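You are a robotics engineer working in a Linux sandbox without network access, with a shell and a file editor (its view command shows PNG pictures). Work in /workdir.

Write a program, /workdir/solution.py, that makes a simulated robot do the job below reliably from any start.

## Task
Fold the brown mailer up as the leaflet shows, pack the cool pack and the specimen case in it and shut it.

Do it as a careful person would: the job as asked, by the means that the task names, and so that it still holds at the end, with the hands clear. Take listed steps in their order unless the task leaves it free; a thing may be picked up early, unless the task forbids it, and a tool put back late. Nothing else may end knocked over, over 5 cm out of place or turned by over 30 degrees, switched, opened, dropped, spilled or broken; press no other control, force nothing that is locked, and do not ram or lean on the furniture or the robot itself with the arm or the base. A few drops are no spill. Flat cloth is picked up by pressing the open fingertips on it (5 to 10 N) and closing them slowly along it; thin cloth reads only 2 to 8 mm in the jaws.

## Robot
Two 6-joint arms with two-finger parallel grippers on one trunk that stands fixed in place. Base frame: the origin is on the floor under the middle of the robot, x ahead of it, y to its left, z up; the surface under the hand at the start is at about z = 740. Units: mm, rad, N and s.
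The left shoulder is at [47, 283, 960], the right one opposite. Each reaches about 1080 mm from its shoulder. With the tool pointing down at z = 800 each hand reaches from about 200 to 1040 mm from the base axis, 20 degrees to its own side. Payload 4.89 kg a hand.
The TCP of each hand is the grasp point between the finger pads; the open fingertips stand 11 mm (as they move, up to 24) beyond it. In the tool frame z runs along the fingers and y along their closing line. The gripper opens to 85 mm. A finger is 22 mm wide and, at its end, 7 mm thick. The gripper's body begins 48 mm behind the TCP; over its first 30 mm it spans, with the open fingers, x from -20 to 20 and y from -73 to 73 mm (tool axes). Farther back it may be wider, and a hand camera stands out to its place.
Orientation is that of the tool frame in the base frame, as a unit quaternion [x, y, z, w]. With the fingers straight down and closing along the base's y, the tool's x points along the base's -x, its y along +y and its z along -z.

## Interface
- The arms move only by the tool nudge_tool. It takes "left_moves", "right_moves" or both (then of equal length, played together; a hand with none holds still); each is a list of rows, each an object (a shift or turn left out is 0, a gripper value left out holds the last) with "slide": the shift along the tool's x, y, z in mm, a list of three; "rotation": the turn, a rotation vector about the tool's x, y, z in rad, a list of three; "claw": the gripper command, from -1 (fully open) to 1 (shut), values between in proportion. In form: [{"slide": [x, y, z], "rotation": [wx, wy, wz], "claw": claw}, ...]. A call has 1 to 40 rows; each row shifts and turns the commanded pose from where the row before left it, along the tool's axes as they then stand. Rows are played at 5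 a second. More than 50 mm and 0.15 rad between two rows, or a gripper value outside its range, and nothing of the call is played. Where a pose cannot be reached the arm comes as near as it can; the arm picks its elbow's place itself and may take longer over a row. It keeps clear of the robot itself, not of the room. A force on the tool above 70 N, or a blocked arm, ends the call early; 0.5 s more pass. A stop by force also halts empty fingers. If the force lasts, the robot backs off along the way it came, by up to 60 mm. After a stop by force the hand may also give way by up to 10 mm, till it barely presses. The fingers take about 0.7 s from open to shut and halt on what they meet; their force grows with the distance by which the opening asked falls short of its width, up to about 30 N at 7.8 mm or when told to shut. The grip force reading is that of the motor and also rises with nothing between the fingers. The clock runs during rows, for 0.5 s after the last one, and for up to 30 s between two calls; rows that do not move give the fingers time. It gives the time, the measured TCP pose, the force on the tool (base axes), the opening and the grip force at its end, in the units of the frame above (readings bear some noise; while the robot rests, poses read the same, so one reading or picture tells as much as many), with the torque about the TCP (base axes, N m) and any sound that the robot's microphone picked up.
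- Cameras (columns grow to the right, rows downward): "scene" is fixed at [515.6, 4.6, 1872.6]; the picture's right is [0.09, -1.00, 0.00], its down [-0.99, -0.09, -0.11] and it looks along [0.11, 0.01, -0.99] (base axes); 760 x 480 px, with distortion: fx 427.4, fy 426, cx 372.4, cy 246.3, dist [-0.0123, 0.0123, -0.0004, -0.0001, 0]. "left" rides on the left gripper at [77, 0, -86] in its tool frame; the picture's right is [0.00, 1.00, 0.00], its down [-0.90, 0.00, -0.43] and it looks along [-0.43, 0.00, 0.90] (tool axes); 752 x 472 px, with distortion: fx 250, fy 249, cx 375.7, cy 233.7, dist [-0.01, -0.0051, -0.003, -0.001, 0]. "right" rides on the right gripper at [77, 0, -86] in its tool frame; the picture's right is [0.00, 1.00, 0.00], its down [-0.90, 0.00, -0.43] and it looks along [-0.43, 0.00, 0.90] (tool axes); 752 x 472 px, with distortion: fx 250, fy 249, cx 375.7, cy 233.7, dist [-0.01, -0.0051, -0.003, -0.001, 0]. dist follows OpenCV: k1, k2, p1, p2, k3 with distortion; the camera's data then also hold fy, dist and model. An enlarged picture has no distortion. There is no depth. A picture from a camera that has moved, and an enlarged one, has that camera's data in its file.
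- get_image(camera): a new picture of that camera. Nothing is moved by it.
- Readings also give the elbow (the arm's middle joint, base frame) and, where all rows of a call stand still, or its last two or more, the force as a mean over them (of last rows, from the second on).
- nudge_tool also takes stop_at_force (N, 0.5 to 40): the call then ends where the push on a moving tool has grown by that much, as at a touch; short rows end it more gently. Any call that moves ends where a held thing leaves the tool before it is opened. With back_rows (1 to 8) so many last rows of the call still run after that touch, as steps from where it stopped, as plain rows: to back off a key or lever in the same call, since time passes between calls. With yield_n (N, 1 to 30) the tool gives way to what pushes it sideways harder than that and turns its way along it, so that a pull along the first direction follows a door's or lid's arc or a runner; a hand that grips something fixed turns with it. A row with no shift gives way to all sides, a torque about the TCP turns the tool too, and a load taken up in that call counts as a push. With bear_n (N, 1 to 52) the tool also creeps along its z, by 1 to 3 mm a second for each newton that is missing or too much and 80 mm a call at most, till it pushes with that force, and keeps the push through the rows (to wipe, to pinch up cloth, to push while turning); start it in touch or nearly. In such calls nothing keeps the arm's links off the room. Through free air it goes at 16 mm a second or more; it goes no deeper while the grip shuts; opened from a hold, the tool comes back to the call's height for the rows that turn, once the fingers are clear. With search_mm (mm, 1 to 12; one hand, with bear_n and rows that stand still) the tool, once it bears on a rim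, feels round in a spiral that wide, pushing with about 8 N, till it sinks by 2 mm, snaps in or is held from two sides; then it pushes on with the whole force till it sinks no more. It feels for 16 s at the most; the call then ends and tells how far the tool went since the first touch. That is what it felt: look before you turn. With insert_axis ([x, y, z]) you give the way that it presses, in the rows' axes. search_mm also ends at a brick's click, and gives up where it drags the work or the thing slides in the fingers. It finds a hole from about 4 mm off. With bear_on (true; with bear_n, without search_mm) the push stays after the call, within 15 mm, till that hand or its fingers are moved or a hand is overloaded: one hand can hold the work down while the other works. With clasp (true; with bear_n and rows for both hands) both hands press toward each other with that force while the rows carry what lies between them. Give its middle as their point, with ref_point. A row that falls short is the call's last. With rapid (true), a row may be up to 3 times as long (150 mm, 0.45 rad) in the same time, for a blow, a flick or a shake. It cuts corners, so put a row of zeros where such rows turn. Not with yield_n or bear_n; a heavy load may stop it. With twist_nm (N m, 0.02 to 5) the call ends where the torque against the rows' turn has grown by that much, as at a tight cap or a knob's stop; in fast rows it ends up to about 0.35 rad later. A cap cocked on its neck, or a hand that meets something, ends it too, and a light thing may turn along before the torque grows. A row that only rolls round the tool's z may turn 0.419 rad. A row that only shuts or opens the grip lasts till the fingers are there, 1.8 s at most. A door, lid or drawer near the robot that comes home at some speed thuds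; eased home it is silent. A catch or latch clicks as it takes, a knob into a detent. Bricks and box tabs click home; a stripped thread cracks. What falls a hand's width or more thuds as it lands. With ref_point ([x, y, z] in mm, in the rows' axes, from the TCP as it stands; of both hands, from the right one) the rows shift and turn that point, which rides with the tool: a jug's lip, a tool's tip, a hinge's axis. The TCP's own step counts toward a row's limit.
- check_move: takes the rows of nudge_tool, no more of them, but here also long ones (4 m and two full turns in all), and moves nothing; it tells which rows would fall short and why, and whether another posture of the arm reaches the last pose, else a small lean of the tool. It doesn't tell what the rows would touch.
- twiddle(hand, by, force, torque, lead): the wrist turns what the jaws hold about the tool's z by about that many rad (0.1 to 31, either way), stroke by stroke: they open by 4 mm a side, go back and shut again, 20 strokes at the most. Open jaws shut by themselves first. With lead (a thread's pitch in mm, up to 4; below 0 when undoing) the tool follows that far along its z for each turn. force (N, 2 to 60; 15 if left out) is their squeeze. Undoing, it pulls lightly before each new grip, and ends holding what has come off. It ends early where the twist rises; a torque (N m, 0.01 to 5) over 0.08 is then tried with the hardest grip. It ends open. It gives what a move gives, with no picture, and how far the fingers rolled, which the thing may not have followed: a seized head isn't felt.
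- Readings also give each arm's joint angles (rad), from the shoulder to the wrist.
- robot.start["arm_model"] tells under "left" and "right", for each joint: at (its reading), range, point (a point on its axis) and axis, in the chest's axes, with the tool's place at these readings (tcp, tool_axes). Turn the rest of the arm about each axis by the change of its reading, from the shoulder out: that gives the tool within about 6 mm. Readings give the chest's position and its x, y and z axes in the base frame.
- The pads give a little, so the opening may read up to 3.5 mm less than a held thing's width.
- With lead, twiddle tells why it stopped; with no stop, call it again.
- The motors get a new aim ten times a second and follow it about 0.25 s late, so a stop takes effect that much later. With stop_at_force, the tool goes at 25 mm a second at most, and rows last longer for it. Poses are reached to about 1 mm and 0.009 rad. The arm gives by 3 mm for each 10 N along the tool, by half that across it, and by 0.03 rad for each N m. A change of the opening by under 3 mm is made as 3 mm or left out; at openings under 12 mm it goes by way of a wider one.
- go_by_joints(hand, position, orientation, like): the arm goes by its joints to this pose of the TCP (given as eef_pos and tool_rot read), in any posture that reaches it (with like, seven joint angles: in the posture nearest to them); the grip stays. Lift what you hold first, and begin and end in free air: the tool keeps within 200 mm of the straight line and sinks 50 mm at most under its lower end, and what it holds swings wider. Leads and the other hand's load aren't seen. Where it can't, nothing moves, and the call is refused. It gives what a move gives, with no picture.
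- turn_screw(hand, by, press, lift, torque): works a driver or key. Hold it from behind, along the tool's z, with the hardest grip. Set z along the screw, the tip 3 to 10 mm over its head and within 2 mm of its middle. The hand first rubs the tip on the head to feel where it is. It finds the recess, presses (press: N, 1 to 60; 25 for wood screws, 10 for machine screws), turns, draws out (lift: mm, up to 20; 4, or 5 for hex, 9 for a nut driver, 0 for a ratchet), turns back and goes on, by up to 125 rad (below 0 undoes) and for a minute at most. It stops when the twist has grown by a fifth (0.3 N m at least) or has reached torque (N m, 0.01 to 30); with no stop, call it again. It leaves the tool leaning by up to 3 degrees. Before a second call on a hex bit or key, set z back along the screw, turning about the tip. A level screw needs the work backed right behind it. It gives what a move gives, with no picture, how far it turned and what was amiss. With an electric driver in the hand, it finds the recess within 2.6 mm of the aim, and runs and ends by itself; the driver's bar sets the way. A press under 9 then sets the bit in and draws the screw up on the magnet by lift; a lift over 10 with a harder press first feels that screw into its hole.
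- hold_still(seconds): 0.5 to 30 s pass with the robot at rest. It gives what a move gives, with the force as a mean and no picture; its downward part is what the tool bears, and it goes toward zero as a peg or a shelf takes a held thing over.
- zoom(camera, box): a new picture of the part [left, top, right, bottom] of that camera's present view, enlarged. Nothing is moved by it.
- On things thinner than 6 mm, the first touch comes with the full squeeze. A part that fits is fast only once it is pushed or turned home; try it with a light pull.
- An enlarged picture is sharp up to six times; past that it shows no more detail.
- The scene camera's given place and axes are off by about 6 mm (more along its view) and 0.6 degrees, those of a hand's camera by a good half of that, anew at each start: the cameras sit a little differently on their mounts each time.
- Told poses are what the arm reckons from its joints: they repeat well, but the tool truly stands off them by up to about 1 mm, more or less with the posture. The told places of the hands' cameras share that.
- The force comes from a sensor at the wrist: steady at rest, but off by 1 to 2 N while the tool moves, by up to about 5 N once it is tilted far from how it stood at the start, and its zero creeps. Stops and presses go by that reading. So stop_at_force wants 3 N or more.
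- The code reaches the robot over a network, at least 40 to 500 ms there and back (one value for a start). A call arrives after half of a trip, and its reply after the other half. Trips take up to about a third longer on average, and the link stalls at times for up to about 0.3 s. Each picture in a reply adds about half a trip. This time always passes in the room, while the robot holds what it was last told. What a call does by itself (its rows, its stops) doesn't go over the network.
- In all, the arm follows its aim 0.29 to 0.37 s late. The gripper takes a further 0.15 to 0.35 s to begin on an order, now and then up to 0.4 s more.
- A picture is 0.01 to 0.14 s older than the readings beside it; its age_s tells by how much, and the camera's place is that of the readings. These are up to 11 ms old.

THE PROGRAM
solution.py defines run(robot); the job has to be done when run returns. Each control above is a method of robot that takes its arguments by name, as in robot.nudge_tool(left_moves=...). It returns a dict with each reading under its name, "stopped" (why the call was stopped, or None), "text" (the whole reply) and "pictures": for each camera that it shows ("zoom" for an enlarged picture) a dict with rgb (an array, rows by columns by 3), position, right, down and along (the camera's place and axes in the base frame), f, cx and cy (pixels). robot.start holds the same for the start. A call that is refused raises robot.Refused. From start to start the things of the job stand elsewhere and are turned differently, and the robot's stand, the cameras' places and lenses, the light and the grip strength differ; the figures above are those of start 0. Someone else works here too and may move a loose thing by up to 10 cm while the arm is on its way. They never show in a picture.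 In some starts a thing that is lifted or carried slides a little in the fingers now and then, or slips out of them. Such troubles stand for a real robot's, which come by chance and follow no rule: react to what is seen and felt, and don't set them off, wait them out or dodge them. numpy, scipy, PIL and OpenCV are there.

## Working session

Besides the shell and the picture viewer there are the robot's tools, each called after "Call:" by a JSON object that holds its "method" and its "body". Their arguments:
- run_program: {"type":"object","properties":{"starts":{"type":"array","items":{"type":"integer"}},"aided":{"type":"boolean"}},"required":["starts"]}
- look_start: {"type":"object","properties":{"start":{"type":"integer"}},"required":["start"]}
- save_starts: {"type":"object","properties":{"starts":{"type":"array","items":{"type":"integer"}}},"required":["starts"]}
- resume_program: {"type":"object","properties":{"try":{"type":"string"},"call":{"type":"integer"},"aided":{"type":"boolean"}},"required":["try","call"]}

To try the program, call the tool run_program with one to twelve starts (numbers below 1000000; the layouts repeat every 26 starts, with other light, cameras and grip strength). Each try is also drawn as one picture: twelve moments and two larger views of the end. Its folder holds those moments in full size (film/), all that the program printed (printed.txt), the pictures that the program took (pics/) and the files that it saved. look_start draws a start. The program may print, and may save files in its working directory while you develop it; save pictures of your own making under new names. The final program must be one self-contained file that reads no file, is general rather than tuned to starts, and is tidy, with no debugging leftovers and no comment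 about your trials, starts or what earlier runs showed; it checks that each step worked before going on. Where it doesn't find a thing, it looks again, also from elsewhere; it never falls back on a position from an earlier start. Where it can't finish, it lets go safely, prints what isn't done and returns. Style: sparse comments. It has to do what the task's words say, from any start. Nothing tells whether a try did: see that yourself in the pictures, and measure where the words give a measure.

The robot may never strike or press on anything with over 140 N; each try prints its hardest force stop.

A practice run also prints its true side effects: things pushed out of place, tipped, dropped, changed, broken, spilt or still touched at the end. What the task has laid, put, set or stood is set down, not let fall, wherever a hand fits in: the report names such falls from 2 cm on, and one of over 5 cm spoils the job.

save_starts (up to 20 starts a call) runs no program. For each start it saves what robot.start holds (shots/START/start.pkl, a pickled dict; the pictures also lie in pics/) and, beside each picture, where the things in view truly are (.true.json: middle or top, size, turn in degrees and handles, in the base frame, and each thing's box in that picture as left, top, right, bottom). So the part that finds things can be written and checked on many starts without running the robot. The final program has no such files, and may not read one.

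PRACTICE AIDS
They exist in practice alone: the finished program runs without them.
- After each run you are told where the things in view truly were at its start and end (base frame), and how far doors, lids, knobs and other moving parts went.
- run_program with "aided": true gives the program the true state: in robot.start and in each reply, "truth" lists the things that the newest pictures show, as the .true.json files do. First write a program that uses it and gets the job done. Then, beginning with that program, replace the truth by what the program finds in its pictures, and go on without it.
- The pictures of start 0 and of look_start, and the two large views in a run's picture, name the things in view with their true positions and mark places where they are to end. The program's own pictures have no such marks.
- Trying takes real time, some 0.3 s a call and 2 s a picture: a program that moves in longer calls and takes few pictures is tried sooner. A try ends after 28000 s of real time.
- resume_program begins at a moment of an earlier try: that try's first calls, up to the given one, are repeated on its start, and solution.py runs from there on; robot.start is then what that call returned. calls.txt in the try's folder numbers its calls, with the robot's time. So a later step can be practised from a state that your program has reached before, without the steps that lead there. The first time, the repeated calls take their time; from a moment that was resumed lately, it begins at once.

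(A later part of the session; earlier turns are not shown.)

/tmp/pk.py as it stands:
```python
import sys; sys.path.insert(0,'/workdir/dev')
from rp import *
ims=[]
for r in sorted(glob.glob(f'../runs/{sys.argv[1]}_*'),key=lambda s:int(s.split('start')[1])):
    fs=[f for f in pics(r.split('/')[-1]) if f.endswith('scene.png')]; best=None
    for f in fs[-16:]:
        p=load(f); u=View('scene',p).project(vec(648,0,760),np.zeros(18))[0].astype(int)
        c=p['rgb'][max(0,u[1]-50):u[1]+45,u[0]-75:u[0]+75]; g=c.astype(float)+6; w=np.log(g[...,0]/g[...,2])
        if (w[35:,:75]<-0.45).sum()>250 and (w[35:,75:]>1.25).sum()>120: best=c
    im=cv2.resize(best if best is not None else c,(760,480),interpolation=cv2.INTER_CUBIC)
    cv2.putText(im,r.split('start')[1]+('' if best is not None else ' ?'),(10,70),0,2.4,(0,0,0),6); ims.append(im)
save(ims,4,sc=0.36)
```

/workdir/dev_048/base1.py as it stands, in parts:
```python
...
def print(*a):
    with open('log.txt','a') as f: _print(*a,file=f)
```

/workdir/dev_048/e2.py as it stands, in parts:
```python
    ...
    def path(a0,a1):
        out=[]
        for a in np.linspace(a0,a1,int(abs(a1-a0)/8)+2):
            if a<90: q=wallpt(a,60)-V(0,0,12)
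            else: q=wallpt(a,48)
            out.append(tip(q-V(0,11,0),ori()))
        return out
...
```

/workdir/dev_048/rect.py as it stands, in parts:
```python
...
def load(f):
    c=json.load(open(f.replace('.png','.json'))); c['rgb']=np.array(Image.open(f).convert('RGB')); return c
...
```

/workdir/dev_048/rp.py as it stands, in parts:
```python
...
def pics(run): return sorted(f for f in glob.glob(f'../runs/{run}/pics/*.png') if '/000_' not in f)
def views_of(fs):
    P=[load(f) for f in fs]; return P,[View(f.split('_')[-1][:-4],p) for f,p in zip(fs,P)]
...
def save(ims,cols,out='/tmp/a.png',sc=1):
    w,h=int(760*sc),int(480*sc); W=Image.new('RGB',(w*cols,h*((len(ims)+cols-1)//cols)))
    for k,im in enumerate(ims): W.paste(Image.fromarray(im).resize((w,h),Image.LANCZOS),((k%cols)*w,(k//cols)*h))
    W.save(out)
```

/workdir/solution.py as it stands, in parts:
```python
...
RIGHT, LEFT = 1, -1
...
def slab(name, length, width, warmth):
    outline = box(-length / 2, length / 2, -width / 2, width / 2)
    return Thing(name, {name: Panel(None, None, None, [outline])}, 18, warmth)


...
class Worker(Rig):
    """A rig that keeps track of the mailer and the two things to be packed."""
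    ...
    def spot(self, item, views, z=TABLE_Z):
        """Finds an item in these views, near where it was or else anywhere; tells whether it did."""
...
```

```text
truly, at the start (base frame, mm): brown mailer middle [787.0, 37.0, 741.0], turned 16.0 degrees; cool pack middle [789.0, 413.0, 749.0], turned 41.0 degrees; brown mailer inside top [786.0, 41.0, 743.0], turned 16.0 degrees; specimen case middle [823.0, -297.0, 749.0], turned 20.0 degrees; brown mailer tuck flap middle [714.0, 296.0, 741.0], turned to -0.0 degrees (shut 90.0, open 0.0); brown mailer left lid wing middle [632.0, 184.0, 741.0], turned to 0.0 degrees (shut 90.0, open 0.0); brown mailer lid middle [738.0, 213.0, 741.0], turned to -0.0 degrees (shut 90.0, open 0.0); brown mailer left inner wall middle [598.0, -16.0, 741.0], turned to 0.0 degrees (shut 90.0, open 0.0); brown mailer left front ear middle [694.0, -83.0, 741.0], turned to -0.0 degrees (shut 90.0, open 0.0); brown mailer left wall top middle [630.0, -7.0, 741.0], turned to 0.0 degrees (shut 90.0, open 0.0); brown mailer right lid wing middle [843.0, 244.0, 741.0], turned to 0.0 degrees (shut 90.0, open 0.0); brown mailer left outer wall middle [663.0, 2.0, 741.0], turned to 0.0 degrees (shut 90.0, open 0.0); brown mailer back wall middle [762.0, 126.0, 741.0], turned to -0.0 degrees (shut 90.0, open 0.0); brown mailer left back ear middle [645.0, 92.0, 741.0], turned to 0.0 degrees (shut 90.0, open 0.0); brown mailer right back ear middle [880.0, 158.0, 741.0], turned to 0.0 degrees (shut 90.0, open 0.0); brown mailer front wall middle [812.0, -51.0, 741.0], turned to 0.0 degrees (shut 90.0, open 0.0)
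truly, at the end (base frame, mm): brown mailer left wall top middle [653.0, 92.0, 803.0], turned to 89.9 degrees (shut 90.0, open 0.0); brown mailer right wall top middle [662.0, -98.0, 802.0], turned to 92.6 degrees (shut 90.0, open 0.0); brown mailer left outer wall middle [653.0, 96.0, 772.0], turned to 89.6 degrees (shut 90.0, open 0.0); brown mailer right outer wall middle [663.0, -101.0, 772.0], turned to 89.6 degrees (shut 90.0, open 0.0); brown mailer left lid wing middle [654.0, 82.0, 778.0], turned to 94.6 degrees (shut 90.0, open 0.0); brown mailer left inner wall middle [654.0, 89.0, 773.0], turned to 89.4 degrees (shut 90.0, open 0.0); brown mailer right lid wing middle [662.0, -88.0, 778.0], turned to 95.2 degrees (shut 90.0, open 0.0); brown mailer right inner wall middle [662.0, -94.0, 772.0], turned to 86.7 degrees (shut 90.0, open 0.0); brown mailer lid middle [658.0, -3.0, 800.0], turned to 91.0 degrees (shut 90.0, open 0.0); brown mailer front wall middle [596.0, -6.0, 772.0], turned to 89.2 degrees (shut 90.0, open 0.0); brown mailer tuck flap middle [599.0, -6.0, 771.0], turned to 88.6 degrees (shut 90.0, open 0.0); brown mailer back wall middle [719.0, 0.0, 772.0], turned to 91.2 degrees (shut 90.0, open 0.0)
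truly, parts that move: brown mailer tuck flap turns from 90 (shut) to 0 (open) degrees: -0 at the start, -0 to 127.2 on the way, 88.6 at the end; brown mailer left lid wing turns from 90 (shut) to 0 (open) degrees: 0 at the start, 0 to 160.5 on the way, 94.6 at the end; brown mailer lid turns from 90 (shut) to 0 (open) degrees: -0 at the start, -2 to 91 on the way, 91 at the end; brown mailer left inner wall turns from 90 (shut) to 0 (open) degrees: 0 at the start, 0 to 127 on the way, 89.4 at the end; brown mailer left front ear turns from 90 (shut) to 0 (open) degrees: -0 at the start, -0 to 150.3 on the way, 89.5 at the end; brown mailer left wall top turns from 90 (shut) to 0 (open) degrees: 0 at the start, -1.2 to 91.2 on the way, 89.9 at the end; brown mailer right lid wing turns from 90 (shut) to 0 (open) degrees: 0 at the start, 0 to 161.3 on the way, 95.2 at the end; brown mailer left outer wall turns from 90 (shut) to 0 (open) degrees: 0 at the start, -0.1 to 90.5 on the way, 89.6 at the end
The mailer is folded, packed and shut.

start 113: the program ran to its end; ended at 824 s after 456 calls; force stops 0; side effects: none; picture: runs/048_start113/film.png
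truly, at the start (base frame, mm): brown mailer middle [824.0, 46.0, 741.0], turned 137.0 degrees; cool pack middle [763.0, 299.0, 749.0], turned 179.0 degrees; brown mailer inside top [822.0, 43.0, 743.0], turned 137.0 degrees; specimen case middle [865.0, -287.0, 749.0], turned 14.0 degrees; brown mailer right inner wall middle [681.0, 180.0, 741.0], turned to 0.0 degrees (shut 90.0, open 0.0); brown mailer right wall top middle [705.0, 157.0, 741.0], turned to 0.0 degrees (shut 90.0, open 0.0); brown mailer right outer wall middle [730.0, 134.0, 741.0], turned to 0.0 degrees (shut 90.0, open 0.0); brown mailer right front ear middle [797.0, 196.0, 741.0], turned to -0.0 degrees (shut 90.0, open 0.0); brown mailer right back ear middle [673.0, 63.0, 741.0], turned to 0.0 degrees (shut 90.0, open 0.0)
truly, at the end (base frame, mm): brown mailer middle [640.0, 3.0, 741.0], turned -91.0 degrees; brown mailer left wall top middle [641.0, 98.0, 803.0], turned to 90.1 degrees (shut 90.0, open 0.0); brown mailer right wall top middle [639.0, -92.0, 802.0], turned to 91.2 degrees (shut 90.0, open 0.0); brown mailer left outer wall middle [641.0, 102.0, 772.0], turned to 89.6 degrees (shut 90.0, open 0.0); brown mailer right outer wall middle [639.0, -96.0, 772.0], turned to 89.6 degrees (shut 90.0, open 0.0); brown mailer left lid wing middle [641.0, 88.0, 778.0], turned to 94.5 degrees (shut 90.0, open 0.0); brown mailer right lid wing middle [639.0, -82.0, 778.0], turned to 94.6 degrees (shut 90.0, open 0.0); brown mailer left inner wall middle [641.0, 94.0, 772.0], turned to 89.3 degrees (shut 90.0, open 0.0); brown mailer right inner wall middle [639.0, -88.0, 772.0], turned to 88.1 degrees (shut 90.0, open 0.0); brown mailer lid middle [640.0, 3.0, 800.0], turned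 to 91.0 degrees (shut 90.0, open 0.0); brown mailer front wall middle [578.0, 4.0, 772.0], turned to 89.2 degrees (shut 90.0, open 0.0); brown mailer tuck flap middle [581.0, 4.0, 771.0], turned to 88.5 degrees (shut 90.0, open 0.0); brown mailer back wall middle [701.0, 2.0, 772.0], turned to 91.2 degrees (shut 90.0, open 0.0)
truly, parts that move: brown mailer right inner wall turns from 90 (shut) to 0 (open) degrees: 0 at the start, -0.2 to 124.3 on the way, 88.1 at the end; brown mailer right wall top turns from 90 (shut) to 0 (open) degrees: 0 at the start, -0.8 to 92.5 on the way, 91.2 at the end; brown mailer right outer wall turns from 90 (shut) to 0 (open) degrees: 0 at the start, -0.1 to 91.8 on the way, 89.6 at the end; brown mailer right front ear turns from 90 (shut) to 0 (open) degrees: -0 at the start, -0.7 to 150.1 on the way, 89.5 at the end; brown mailer right back ear turns from 90 (shut) to 0 (open) degrees: 0 at the start, -1.4 to 146.4 on the way, 89.5 at the end; brown mailer tuck flap turns from 90 (shut) to 0 (open) degrees: -0 at the start, -0 to 124.8 on the way, 88.5 at the end; brown mailer lid turns from 90 (shut) to 0 (open) degrees: -0 at the start, -2.1 to 91.1 on the way, 91 at the end; brown mailer left lid wing turns from 90 (shut) to 0 (open) degrees: 0 at the start, 0 to 160.7 on the way, 94.5 at the end
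The mailer is folded, packed and shut.

start 114: the program ran to its end; ended at 830 s after 456 calls; force stops 0; side effects: none; picture: runs/048_start114/film.png
truly, at the start (base frame, mm): brown mailer middle [656.0, 47.0, 741.0], turned -54.0 degrees; cool pack middle [766.0, 371.0, 749.0], turned -121.0 degrees; brown mailer inside top [659.0, 49.0, 743.0], turned -54.0 degrees; specimen case middle [634.0, -235.0, 749.0], turned -120.0 degrees; brown mailer right front ear middle [656.0, -105.0, 741.0], turned to -0.0 degrees (shut 90.0, open 0.0); brown mailer front wall middle [582.0, -7.0, 741.0], turned to 0.0 degrees (shut 90.0, open 0.0); brown mailer right wall top middle [753.0, -84.0, 741.0], turned to 0.0 degrees (shut 90.0, open 0.0); brown mailer right outer wall middle [732.0, -57.0, 741.0], turned to 0.0 degrees (shut 90.0, open 0.0); brown mailer right inner wall middle [772.0, -111.0, 741.0], turned to 0.0 degrees (shut 90.0, open 0.0); brown mailer left inner wall middle [539.0, 205.0, 741.0], turned to 0.0 degrees (shut 90.0, open 0.0); brown mailer left wall top middle [559.0, 178.0, 741.0], turned to 0.0 degrees (shut 90.0, open 0.0); brown mailer left back ear middle [656.0, 199.0, 741.0], turned to 0.0 degrees (shut 90.0, open 0.0); brown mailer left outer wall middle [579.0, 151.0, 741.0], turned to 0.0 degrees (shut 90.0, open 0.0); brown mailer left lid wing middle [739.0, 244.0, 741.0], turned to 0.0 degrees (shut 90.0, open 0.0); brown mailer right back ear middle [802.0, 2.0, 741.0], turned to 0.0 degrees (shut 90.0, open 0.0); brown mailer left front ear middle [510.0, 92.0, 741.0], turned to -0.0 degrees (shut 90.0, open 0.0)
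truly, at the end (base frame, mm): brown mailer left wall top middle [641.0, 92.0, 803.0], turned to 89.4 degrees (shut 90.0, open 0.0); brown mailer right wall top middle [647.0, -98.0, 803.0], turned to 90.2 degrees (shut 90.0, open 0.0); brown mailer left outer wall middle [641.0, 96.0, 772.0], turned to 89.6 degrees (shut 90.0, open 0.0); brown mailer right outer wall middle [648.0, -101.0, 772.0], turned to 89.5 degrees (shut 90.0, open 0.0); brown mailer left lid wing middle [642.0, 82.0, 778.0], turned to 94.7 degrees (shut 90.0, open 0.0); brown mailer left inner wall middle [642.0, 89.0, 773.0], turned to 89.9 degrees (shut 90.0, open 0.0); brown mailer right lid wing middle [647.0, -88.0, 778.0], turned to 94.2 degrees (shut 90.0, open 0.0); brown mailer right inner wall middle [647.0, -94.0, 772.0], turned to 89.1 degrees (shut 90.0, open 0.0); brown mailer lid middle [645.0, -3.0, 800.0], turned to 91.0 degrees (shut 90.0, open 0.0); brown mailer front wall middle [583.0, -5.0, 772.0], turned to 89.2 degrees (shut 90.0, open 0.0); brown mailer tuck flap middle [586.0, -5.0, 771.0], turned to 88.6 degrees (shut 90.0, open 0.0); brown mailer back wall middle [705.0, -1.0, 772.0], turned to 91.2 degrees (shut 90.0, open 0.0)
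truly, parts that move: brown mailer right front ear turns from 90 (shut) to 0 (open) degrees: -0 at the start, -0 to 150.4 on the way, 89.5 at the end; brown mailer front wall turns from 90 (shut) to 0 (open) degrees: 0 at the start, 0 to 131.7 on the way, 89.2 at the end; brown mailer right wall top turns from 90 (shut) to 0 (open) degrees: 0 at the start, -0.9 to 91.4 on the way, 90.2 at the end; brown mailer right outer wall turns from 90 (shut) to 0 (open) degrees: 0 at the start, 0 to 92.5 on the way, 89.5 at the end; brown mailer right inner wall turns from 90 (shut) to 0 (open) degrees: 0 at the start, 0 to 125 on the way, 89.1 at the end; brown mailer left inner wall turns from 90 (shut) to 0 (open) degrees: 0 at the start, 0 to 125.8 on the way, 89.9 at the end; brown mailer left wall top turns from 90 (shut) to 0 (open) degrees: 0 at the start, -1.1 to 90.3 on the way, 89.4 at the end; brown mailer left back ear turns from 90 (shut) to 0 (open) degrees: 0 at the start, -2.7 to 144.7 on the way, 89.5 at the end
The mailer is folded, packed and shut.

start 115: the program ran to its end; ended at 929 s after 445 calls; force stops 0; side effects: none; picture: runs/048_start115/film.png
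truly, at the start (base frame, mm): brown mailer middle [768.0, 20.0, 741.0], turned 87.0 degrees; cool pack middle [805.0, 382.0, 749.0], turned 36.0 degrees; brown mailer inside top [764.0, 21.0, 743.0], turned 87.0 degrees; specimen case middle [616.0, -274.0, 749.0], turned 56.0 degrees; brown mailer left back ear middle [671.0, -97.0, 741.0], turned to 0.0 degrees (shut 90.0, open 0.0); brown mailer left inner wall middle [758.0, -176.0, 741.0], turned to 0.0 degrees (shut 90.0, open 0.0); brown mailer left wall top middle [759.0, -142.0, 741.0], turned to 0.0 degrees (shut 90.0, open 0.0); brown mailer left lid wing middle [579.0, -80.0, 741.0], turned to 0.0 degrees (shut 90.0, open 0.0); brown mailer left outer wall middle [761.0, -108.0, 741.0], turned to 0.0 degrees (shut 90.0, open 0.0); brown mailer right inner wall middle [778.0, 216.0, 741.0], turned to 0.0 degrees (shut 90.0, open 0.0); brown mailer right wall top middle [776.0, 183.0, 741.0], turned to 0.0 degrees (shut 90.0, open 0.0); brown mailer right back ear middle [683.0, 147.0, 741.0], turned to 0.0 degrees (shut 90.0, open 0.0); brown mailer left front ear middle [852.0, -106.0, 741.0], turned to -0.0 degrees (shut 90.0, open 0.0); brown mailer back wall middle [676.0, 25.0, 741.0], turned to -0.0 degrees (shut 90.0, open 0.0); brown mailer right outer wall middle [774.0, 149.0, 741.0], turned to 0.0 degrees (shut 90.0, open 0.0); brown mailer lid middle [585.0, 30.0, 741.0], turned to -0.0 degrees (shut 90.0, open 0.0)
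truly, at the end (base frame, mm): brown mailer right wall top middle [652.0, -94.0, 803.0], turned to 89.2 degrees (shut 90.0, open 0.0); brown mailer left wall top middle [640.0, 96.0, 802.0], turned to 91.1 degrees (shut 90.0, open 0.0); brown mailer left outer wall middle [640.0, 99.0, 772.0], turned to 89.6 degrees (shut 90.0, open 0.0); brown mailer right outer wall middle [652.0, -98.0, 772.0], turned to 89.5 degrees (shut 90.0, open 0.0); brown mailer left lid wing middle [640.0, 85.0, 778.0], turned to 95.0 degrees (shut 90.0, open 0.0); brown mailer right lid wing middle [651.0, -84.0, 778.0], turned to 96.0 degrees (shut 90.0, open 0.0); brown mailer right inner wall middle [652.0, -91.0, 773.0], turned to 90.1 degrees (shut 90.0, open 0.0); brown mailer left inner wall middle [640.0, 92.0, 772.0], turned to 88.3 degrees (shut 90.0, open 0.0); brown mailer lid middle [646.0, 1.0, 800.0], turned to 90.8 degrees (shut 90.0, open 0.0); brown mailer front wall middle [584.0, -3.0, 772.0], turned to 89.2 degrees (shut 90.0, open 0.0); brown mailer tuck flap middle [587.0, -3.0, 771.0], turned to 88.8 degrees (shut 90.0, open 0.0); brown mailer back wall middle [707.0, 5.0, 772.0], turned to 91.2 degrees (shut 90.0, open 0.0)
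truly, parts that move: brown mailer left back ear turns from 90 (shut) to 0 (open) degrees: 0 at the start, -1.5 to 144.6 on the way, 89.5 at the end; brown mailer left inner wall turns from 90 (shut) to 0 (open) degrees: 0 at the start, 0 to 124.4 on the way, 88.3 at the end; brown mailer left wall top turns from 90 (shut) to 0 (open) degrees: 0 at the start, -1 to 92.3 on the way, 91.1 at the end; brown mailer left lid wing turns from 90 (shut) to 0 (open) degrees: 0 at the start, 0 to 160.8 on the way, 95 at the end; brown mailer left outer wall turns from 90 (shut) to 0 (open) degrees: 0 at the start, -0.1 to 90.4 on the way, 89.6 at the end; brown mailer right inner wall turns from 90 (shut) to 0 (open) degrees: 0 at the start, 0 to 122.7 on the way, 90.1 at the end; brown mailer right wall top turns from 90 (shut) to 0 (open) degrees: 0 at the start, -0.9 to 90.4 on the way, 89.2 at the end; brown mailer right back ear turns from 90 (shut) to 0 (open) degrees: 0 at the start, -1.5 to 144.3 on the way, 89.5 at the end
The mailer is folded, packed and shut.
```

```bash
cd /workdir; md5sum solution.py; mkdir -p dev_048; cp dev/*.py dev/*.sh dev_048/; cp solution.py dev_048/solution_final.py; cd dev; cat pk.py; python3 pk.py 048
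```

```text
9cf7a0fd626ba1c851406ab7ac207daf  solution.py
# pk.py RUN : the open box as the left hand's camera saw it, from a raised hand, late in each try
from rp import *
ims=[]
for r in sorted(glob.glob(f'../runs/{sys.argv[1]}_*'),key=lambda s:int(s.split('start')[1])):
    best=(-1,None)
    for f in [f for f in pics(r.split('/')[-1]) if not f.endswith('scene.png')][-22:]:
        p=load(f); v=View('left',p); u=v.project(vec(648,0,760),np.zeros(18))[0].astype(int)
        crop=lambda a:np.pad(a,((200,200),(200,200))+((0,0),)*(a.ndim-2))[u[1]+200-70:u[1]+200+70,u[0]+200-110:u[0]+200+110]
        w=crop(v.warmth); s=min((w<-0.55).sum(),2*(w>1.05).sum())
        if s>best[0] and w.shape==(140,220) and p['position'][2]>1000: best=(s,crop(p['rgb']))
    im=cv2.resize(best[1],(760,480),interpolation=cv2.INTER_CUBIC)
    cv2.putText(im,r.split('start')[1],(10,70),0,2.4,(255,255,0),6); ims.append(im)
save(ims,4,sc=0.33)
```

View /tmp/a.png

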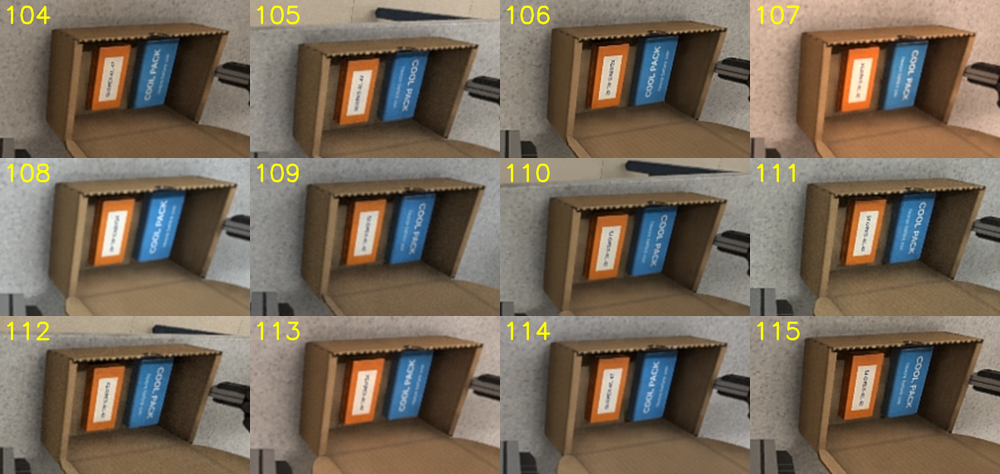

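View /workdir/runs/048_start115/film.png

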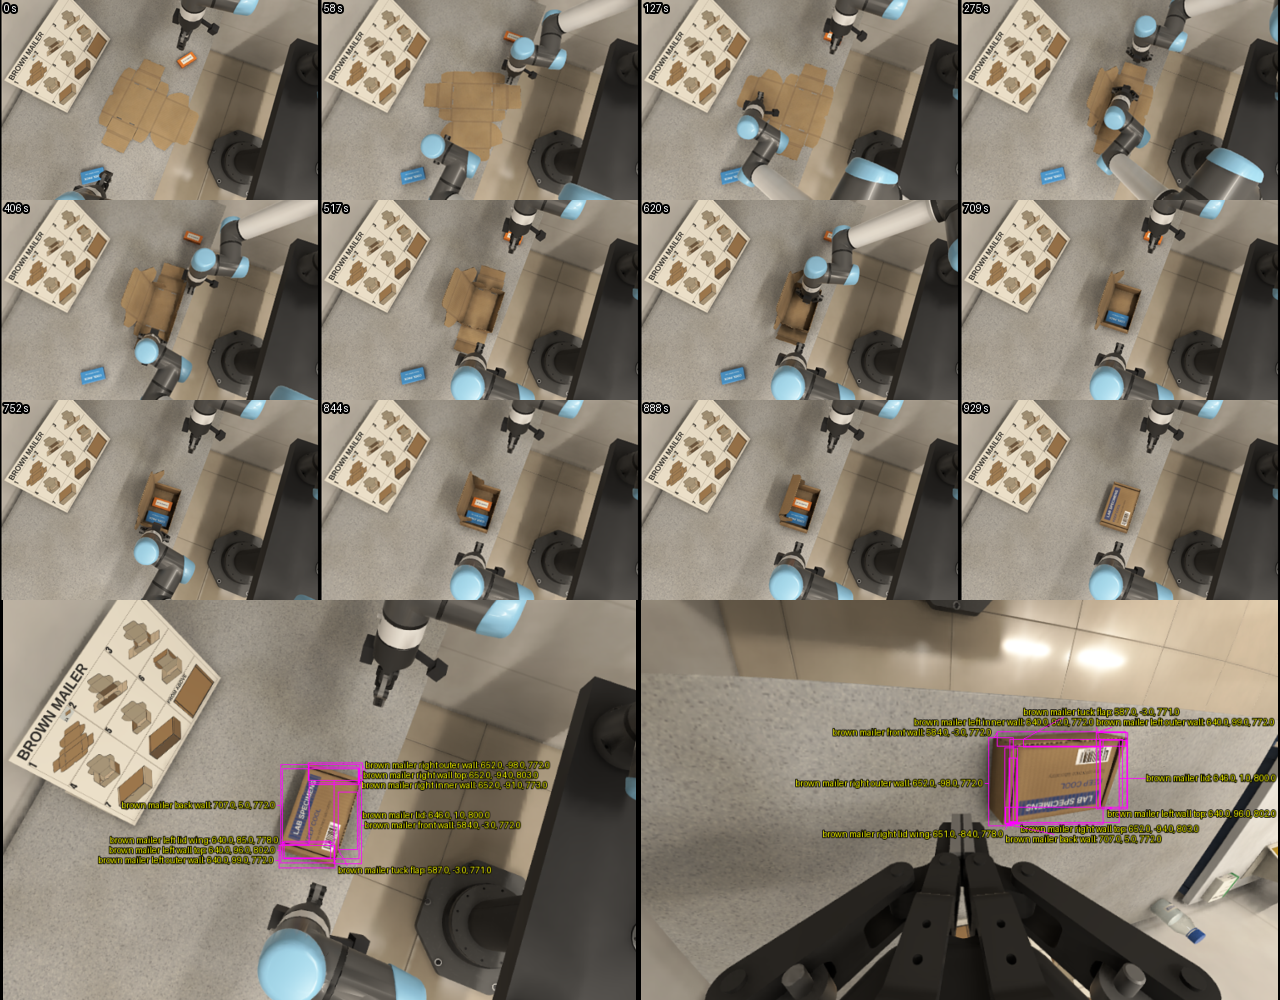

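```bash
cd /workdir; python3 - <<'EOF'
import glob,os
for r in sorted(glob.glob('runs/04[78]_*'),key=lambda s:(s[5:8],int(s.split('start')[1]))):
    fs=sorted(os.path.basename(f)[:-4] for f in glob.glob(r+'/pics/*.png') if '/000_' not in f)
    g=[];last=-9
    for f in fs:
        n,c=f.split('_'); n=int(n)
        if n==last+1: g[-1]+=c[0]
        else: g.append(c[0])
        last=n
    s=' '.join(g).replace('slr','A')
    print(r[5:],s)
EOF
ls runs/048_start115; grep -il "thud\|slip\|fell\|dropp" runs/04[78]_*/*.txt
```

```text
047_start20 A sl sl sr sr lr A A lr A sr A sr A sr A sr A sl A sr A sr A sl A sr A sl A sr A sl A A sl l sl A A sr r sr A sr A sl A sl A sl A
047_start21 A sl sl sr sr lr A A lr A sr A sr A sr A sr A sl A sr A sr A sl A sr A sl A sr A sl A A sl l sl A A sr r sr A sr A sl A sl A sl A
047_start22 A sl sl sr sr lr A A lr A sr A sr A sr A sr A sl A sr A sr A sl A sr A sl A sr A sl A A sl l sl A A sr r sr A sr A sl A sl A sl A
047_start23 A sl sl sr sr lr A A lr A sr A sr A sr A sr A sl A sr A sr A sl A sr A sl A sr A sl A A sl l sl A A sr r sr A sr A sl A sl A sl A
047_start24 A lr A lr A A l r A sr A sr A sr A sr A sl A sr A sr A sr A sl A sr A sl A sr A sl A A sl l sl A A sr sr sr r sr A sr A sl A sl A sl A
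047_start25 A sr sr lr A lr A lr A A lr A sr A sr A sr A sr A sl A sr A sr A sl A sr A sl A sr A sl A A sl l sl A A sr r sr A sr A sl A sl A sl A
047_start45 A sl sl sr sr lr A A lr A sr A sr A sr A sr A sl A sr A sr A sl A sr A sl A sr A sl A A sl sl sl l sl A A sr r sr A sr A sl A sl A sl A
047_start57 A sl sl lr A lr A A l r A sr A sr A sr A sr A sl A sr A sr A sl A sr A sl A sr A sl A A sl sl sl l sl A A sr r sr A sr A sl A sl A sl A
047_start60 A sr sr lr A lr A A lr A sr A sr A sr A sr A sl A sr A sr A sl A sr A sl A sr A sl A A sl l sl A A sr sr sr r sr A sr A sl A sl A sl A
047_start61 A sl sl sl sl sr sr lr A lr A A lr A sr A sr A sr A sr A sl A sr A sr A sl A sr A sl A sr A sl A A sl l sl A A sr r sr A sr A sl A sl A sl A
047_start64 A sr sr lr A lr A A lr A sr A sr A sr A sr A sl A sr A sr A sl A sr A sl A sr A sl A A sl sl sl l sl A A sr r sr A sr A sl A sl A sl A sl A sl A
047_start66 A sr sr lr A lr A A lr A sr A sr A sr A sr A sl A sr A sr A sl A sr A sl A sr A sl A A sl l sl A A sr r sr A sr A sl A sl A sl A
048_start104 A sr sr lr A A lr A sr A sr A sr A sr A sl A sr A sr A sl A sr A sl A sr A sl A A sl l sl A A sr r sr A sr A sl A sl A sl A
048_start105 A sl sl lr A A lr A sr A sr A sr A sr A sl A sr A sr A sl A sr A sl A sr A sl A A sl l sl A A sr r sr A sr A sl A sl A sl A
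048_start106 A sl sl sr sr lr A A lr A sr A sr A sr A sr A sl A sr A sr A sl A sr A sl A sr A sl A A sl l sl A A sr r sr A sr A sl A sl A sl A
048_start107 A sr sr lr A A lr A sr A sr A sr A sr A sl A sr A sr A sl A sr A sl A sr A sl A A sl l sl A A sr r sr A sr A sl A sl A sl A
048_start108 A sl sl sr sr lr A A lr A sr A sr A sr A sr A sl A sr A sr A sl A sr A sl A sr A sl A A sl l sl A A sr r sr A sr A sl A sl A sl A
048_start109 A sl sl lr A lr A A lr A sr A sr A sr A sr A sl A sr A sr A sl A sr A sl A sr A sl A A sl l sl A A sr r sr A sr A sl A sl A sl A
048_start110 A sl sl lr A lr A A lr A sr A sr A sr A sr A sl A sr A sr A sl A sr A sl A sr A sl A A sl l sl A A sr r sr A sr A sl A sl A sl A
048_start111 A sl sl lr A lr A lr A A lr A sr A sr A sr A sr A sl A sr A sr A sl A sr A sl A sr A sl A A sl l sl A A sr sr sr sr sr r sr A sr A sl A sl A sl A
048_start112 A sr sr lr A lr A A l r A sr A sr A sr A sr A sl A sr A sr A sl A sr A sl A sr A sl A A sl l sl A A sr r sr A sr A sl A sl A sl A
048_start113 A sl sl sr sr lr A lr A A lr A sr A sr A sr A sr A sl A sr A sr A sl A sr A sl A sr A sl A A sl l sl A A sr r sr A sr A sl A sl A sl A
048_start114 A sl sl sr sr lr A A lr A sr A sr A sr A sr A sl A sr A sr A sl A sr A sl A sr A sl A A sl sl sl l sl A A sr r sr A sr A sl A sl A sl A
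048_start115 A sr sr lr A lr A lr A lr A A lr A sr A sr A sr A sr A sl A sr A sr A sl A sr A sl A sr A sl A A sl l sl A A sr r sr A sr A sl A sl A sl A
calls.txt
film
film.png
pics
printed.txt
solution.py
```

```bash
cd /workdir/dev; cat > slips.py <<'EOF'
from rp import *
import os
def groups(r):
    g=[];last=-9
    for f in pics(r):
        n=int(os.path.basename(f).split('_')[0])
        if n==last+1: g[-1].append(f)
        else: g.append([f])
        last=n
    return g
def tag(g): return ''.join(os.path.basename(f).split('_')[1][0] for f in g)
ims=[]
for r in sys.argv[1:]:
    G=groups(r); T=[tag(g) for g in G]
    calls={int(l.split()[0]):l.split()[1] for l in open(f'../runs/{r}/calls.txt') if l[0].isdigit()}
    for i in range(len(T)-2):
        if T[i]==T[i+1]==T[i+2]!='slr' and not (r.endswith('61') and T[i-1]==T[i]):
            if i>20 and (T[i-1]==T[i] and T[i-2]!=T[i]): continue
            n=[int(os.path.basename(G[k][0]).split('_')[0]) for k in (i,i+1,i+2)]
            f=G[i+1][-1]; p=load(f)
            print(r,T[i],n,[calls.get(k) for k in range(n[0],n[1]+1)],'cam',np.round(p['position']))
            im=p['rgb'].copy(); cv2.putText(im,r.split('start')[1]+' #'+str(n[1]),(10,50),0,1.6,(255,255,0),4); ims.append(im)
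save(ims,3,sc=0.55)
EOF
python3 slips.py 047_start24 047_start45 047_start57 047_start60 047_start61 047_start64 048_start111 048_start114
```

```text
047_start24 sr [393, 402, 405] ['759.8', '762.8', '766.1', '769.7', '772.2', '775.8', '777.6', '783.3', '785.7', '788.0'] cam [ 587. -300.  975.]
047_start45 sl [346, 356, 359] ['682.4', '683.6', '683.9', '684.4', '684.9', '688.0', '688.4', '688.9', '690.6', '694.0', '695.7'] cam [582. 270. 973.]
047_start57 sl [349, 357, 360] ['628.6', '628.8', '629.0', '632.3', '633.3', '633.4', '633.6', '635.1', '638.3'] cam [670. 398. 953.]
047_start60 sr [368, 377, 380] ['762.9', '767.7', '770.9', '774.6', '778.5', '781.2', '785.0', '786.9', '792.8', '795.2'] cam [ 738. -395.  975.]
047_start61 sl [7, 17, 20] ['8.5', '10.1', '13.3', '15.0', '16.6', '18.1', '19.8', '19.9', '20.2', '22.5', '22.6'] cam [686. 300. 953.]
047_start64 sl [330, 339, 342] ['638.8', '639.1', '640.5', '640.7', '641.1', '641.5', '644.9', '645.1', '645.5', '647.1'] cam [574. 254. 973.]
048_start111 sr [375, 384, 387] ['620.2', '622.3', '624.0', '625.2', '625.3', '625.4', '627.3', '627.4', '627.5', '627.6'] cam [ 562. -403.  975.]
048_start111 sr [387, 395, 398] ['633.2', '633.3', '637.3', '639.8', '642.8', '646.1', '648.4', '651.6', '653.0'] cam [ 566. -407.  955.]
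048_start114 sl [357, 366, 369] ['638.3', '638.6', '639.8', '640.0', '640.2', '640.5', '643.3', '643.5', '643.7', '645.2'] cam [599. 264. 973.]
```

View /tmp/a.png

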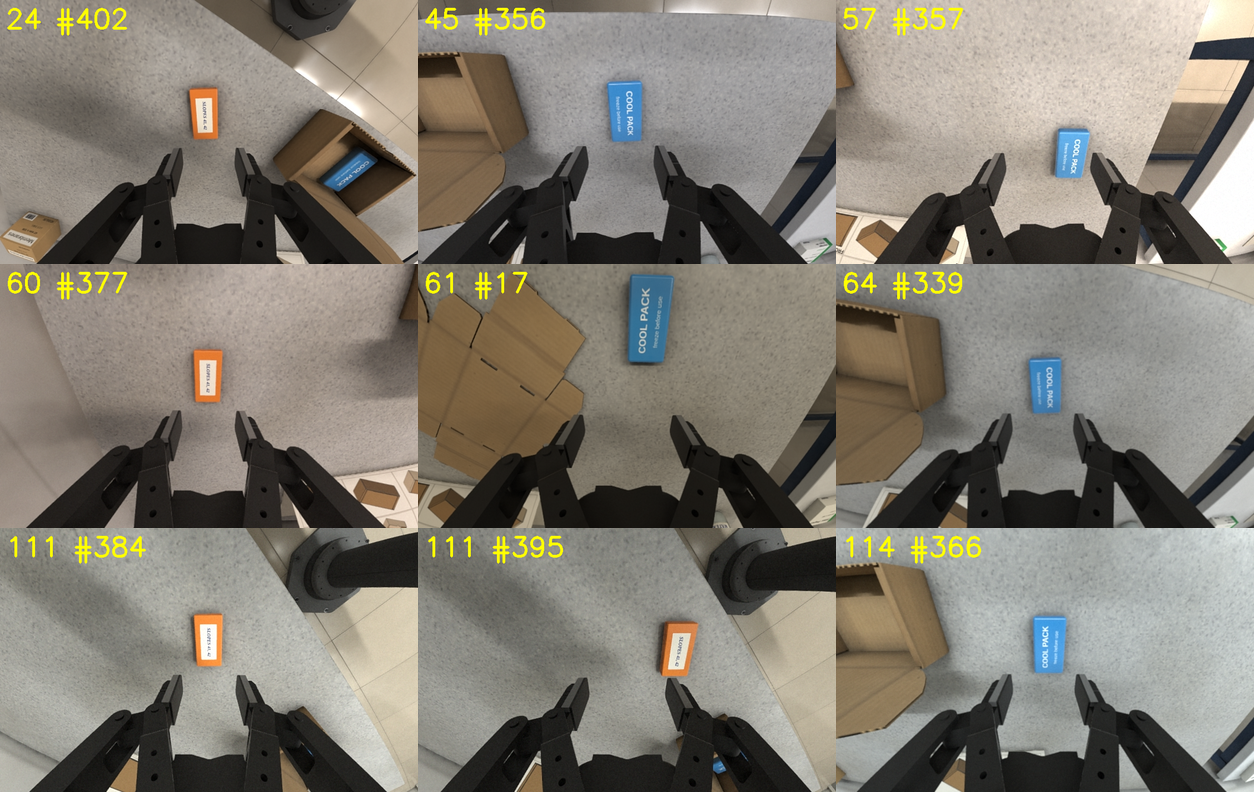

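```bash
cd /workdir/dev; python3 - <<'EOF'
from rp import *
import os
for r,name,ns in (('048_start111',RIGHT,(375,384,387,395,398)),('048_start114',LEFT,(357,366,369))):
    for n in ns:
        fs=[f for f in pics(r) if int(os.path.basename(f).split('_')[0]) in (n,n+1)]
        P,V=views_of(fs)
        w=Worker.__new__(Worker); w.mounts=np.zeros(18)
        it=slab("cool pack",100,52,-0.95) if name==LEFT else slab("specimen case",88,44,1.25)
        print(r,n,w.spot(it,V),it.state,'cam z',round(P[1]['position'][2]))
EOF
cd /workdir; cmp solution.py runs/048_start115/solution.py && echo same-as-tested; grep -n "open(\|log(\|truth\|pickle\|imwrite\|print(" solution.py; grep -n "#" solution.py
```

```text
      spot specimen case 0.41 156 0.84
048_start111 375 True [ 631.3 -497.5  740.    75.8] cam z 956
      spot specimen case 0.66 294 1.05
048_start111 384 True [ 617.8 -351.7  740.    45.7] cam z 975
      spot specimen case 0.59 240 1.05
048_start111 387 True [ 618.  -351.4  740.    45.9] cam z 958
      spot specimen case 0.73 312 0.98
048_start111 395 True [ 577.  -282.7  740.    46.8] cam z 955
      spot specimen case 0.52 216 1.05
048_start111 398 True [ 566.3 -291.6  740.    46.1] cam z 955
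      spot cool pack 0.53 282 0.98
048_start114 357 True [774.5 398.2 740.   -0.3] cam z 953
      spot cool pack 0.52 276 0.96
048_start114 366 True [683.6 274.5 740.    0.4] cam z 973
      spot cool pack 0.53 282 0.99
048_start114 369 True [683.7 274.8 740.    0.5] cam z 956
same-as-tested
310:        warmth, self.light = np.log(rgb[..., 0] / rgb[..., 2]), np.log(rgb[..., 1])
1217:            print(f"Could not {what}: {why}.")
1218:            print("Not done:", ", ".join(step[0] for step in job[done:]))
1221:    print("The mailer is folded, packed and shut.")
10:# The mailer's frame: origin on the table under the middle of its floor, x to the right,
11:# y toward the lid, z up. A hand is +1 (right) or -1 (left). Lengths in mm, angles in degrees.
160:                # Card that slides out between the jaws reads as a lost load.
206:# How far each camera may sit off its told place (mm) and axes (degrees).
337:                # The print on the packed things is white.
664:# Inside corners of the flat blank; fingertips in two opposite ones cage it.
716:    # The blank trails the fingers by their slack.
731:            # A fingertip that has left the table would catch on its edge coming back.
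1027:        # A wall that has not caught springs open and would hook the jaws.
```

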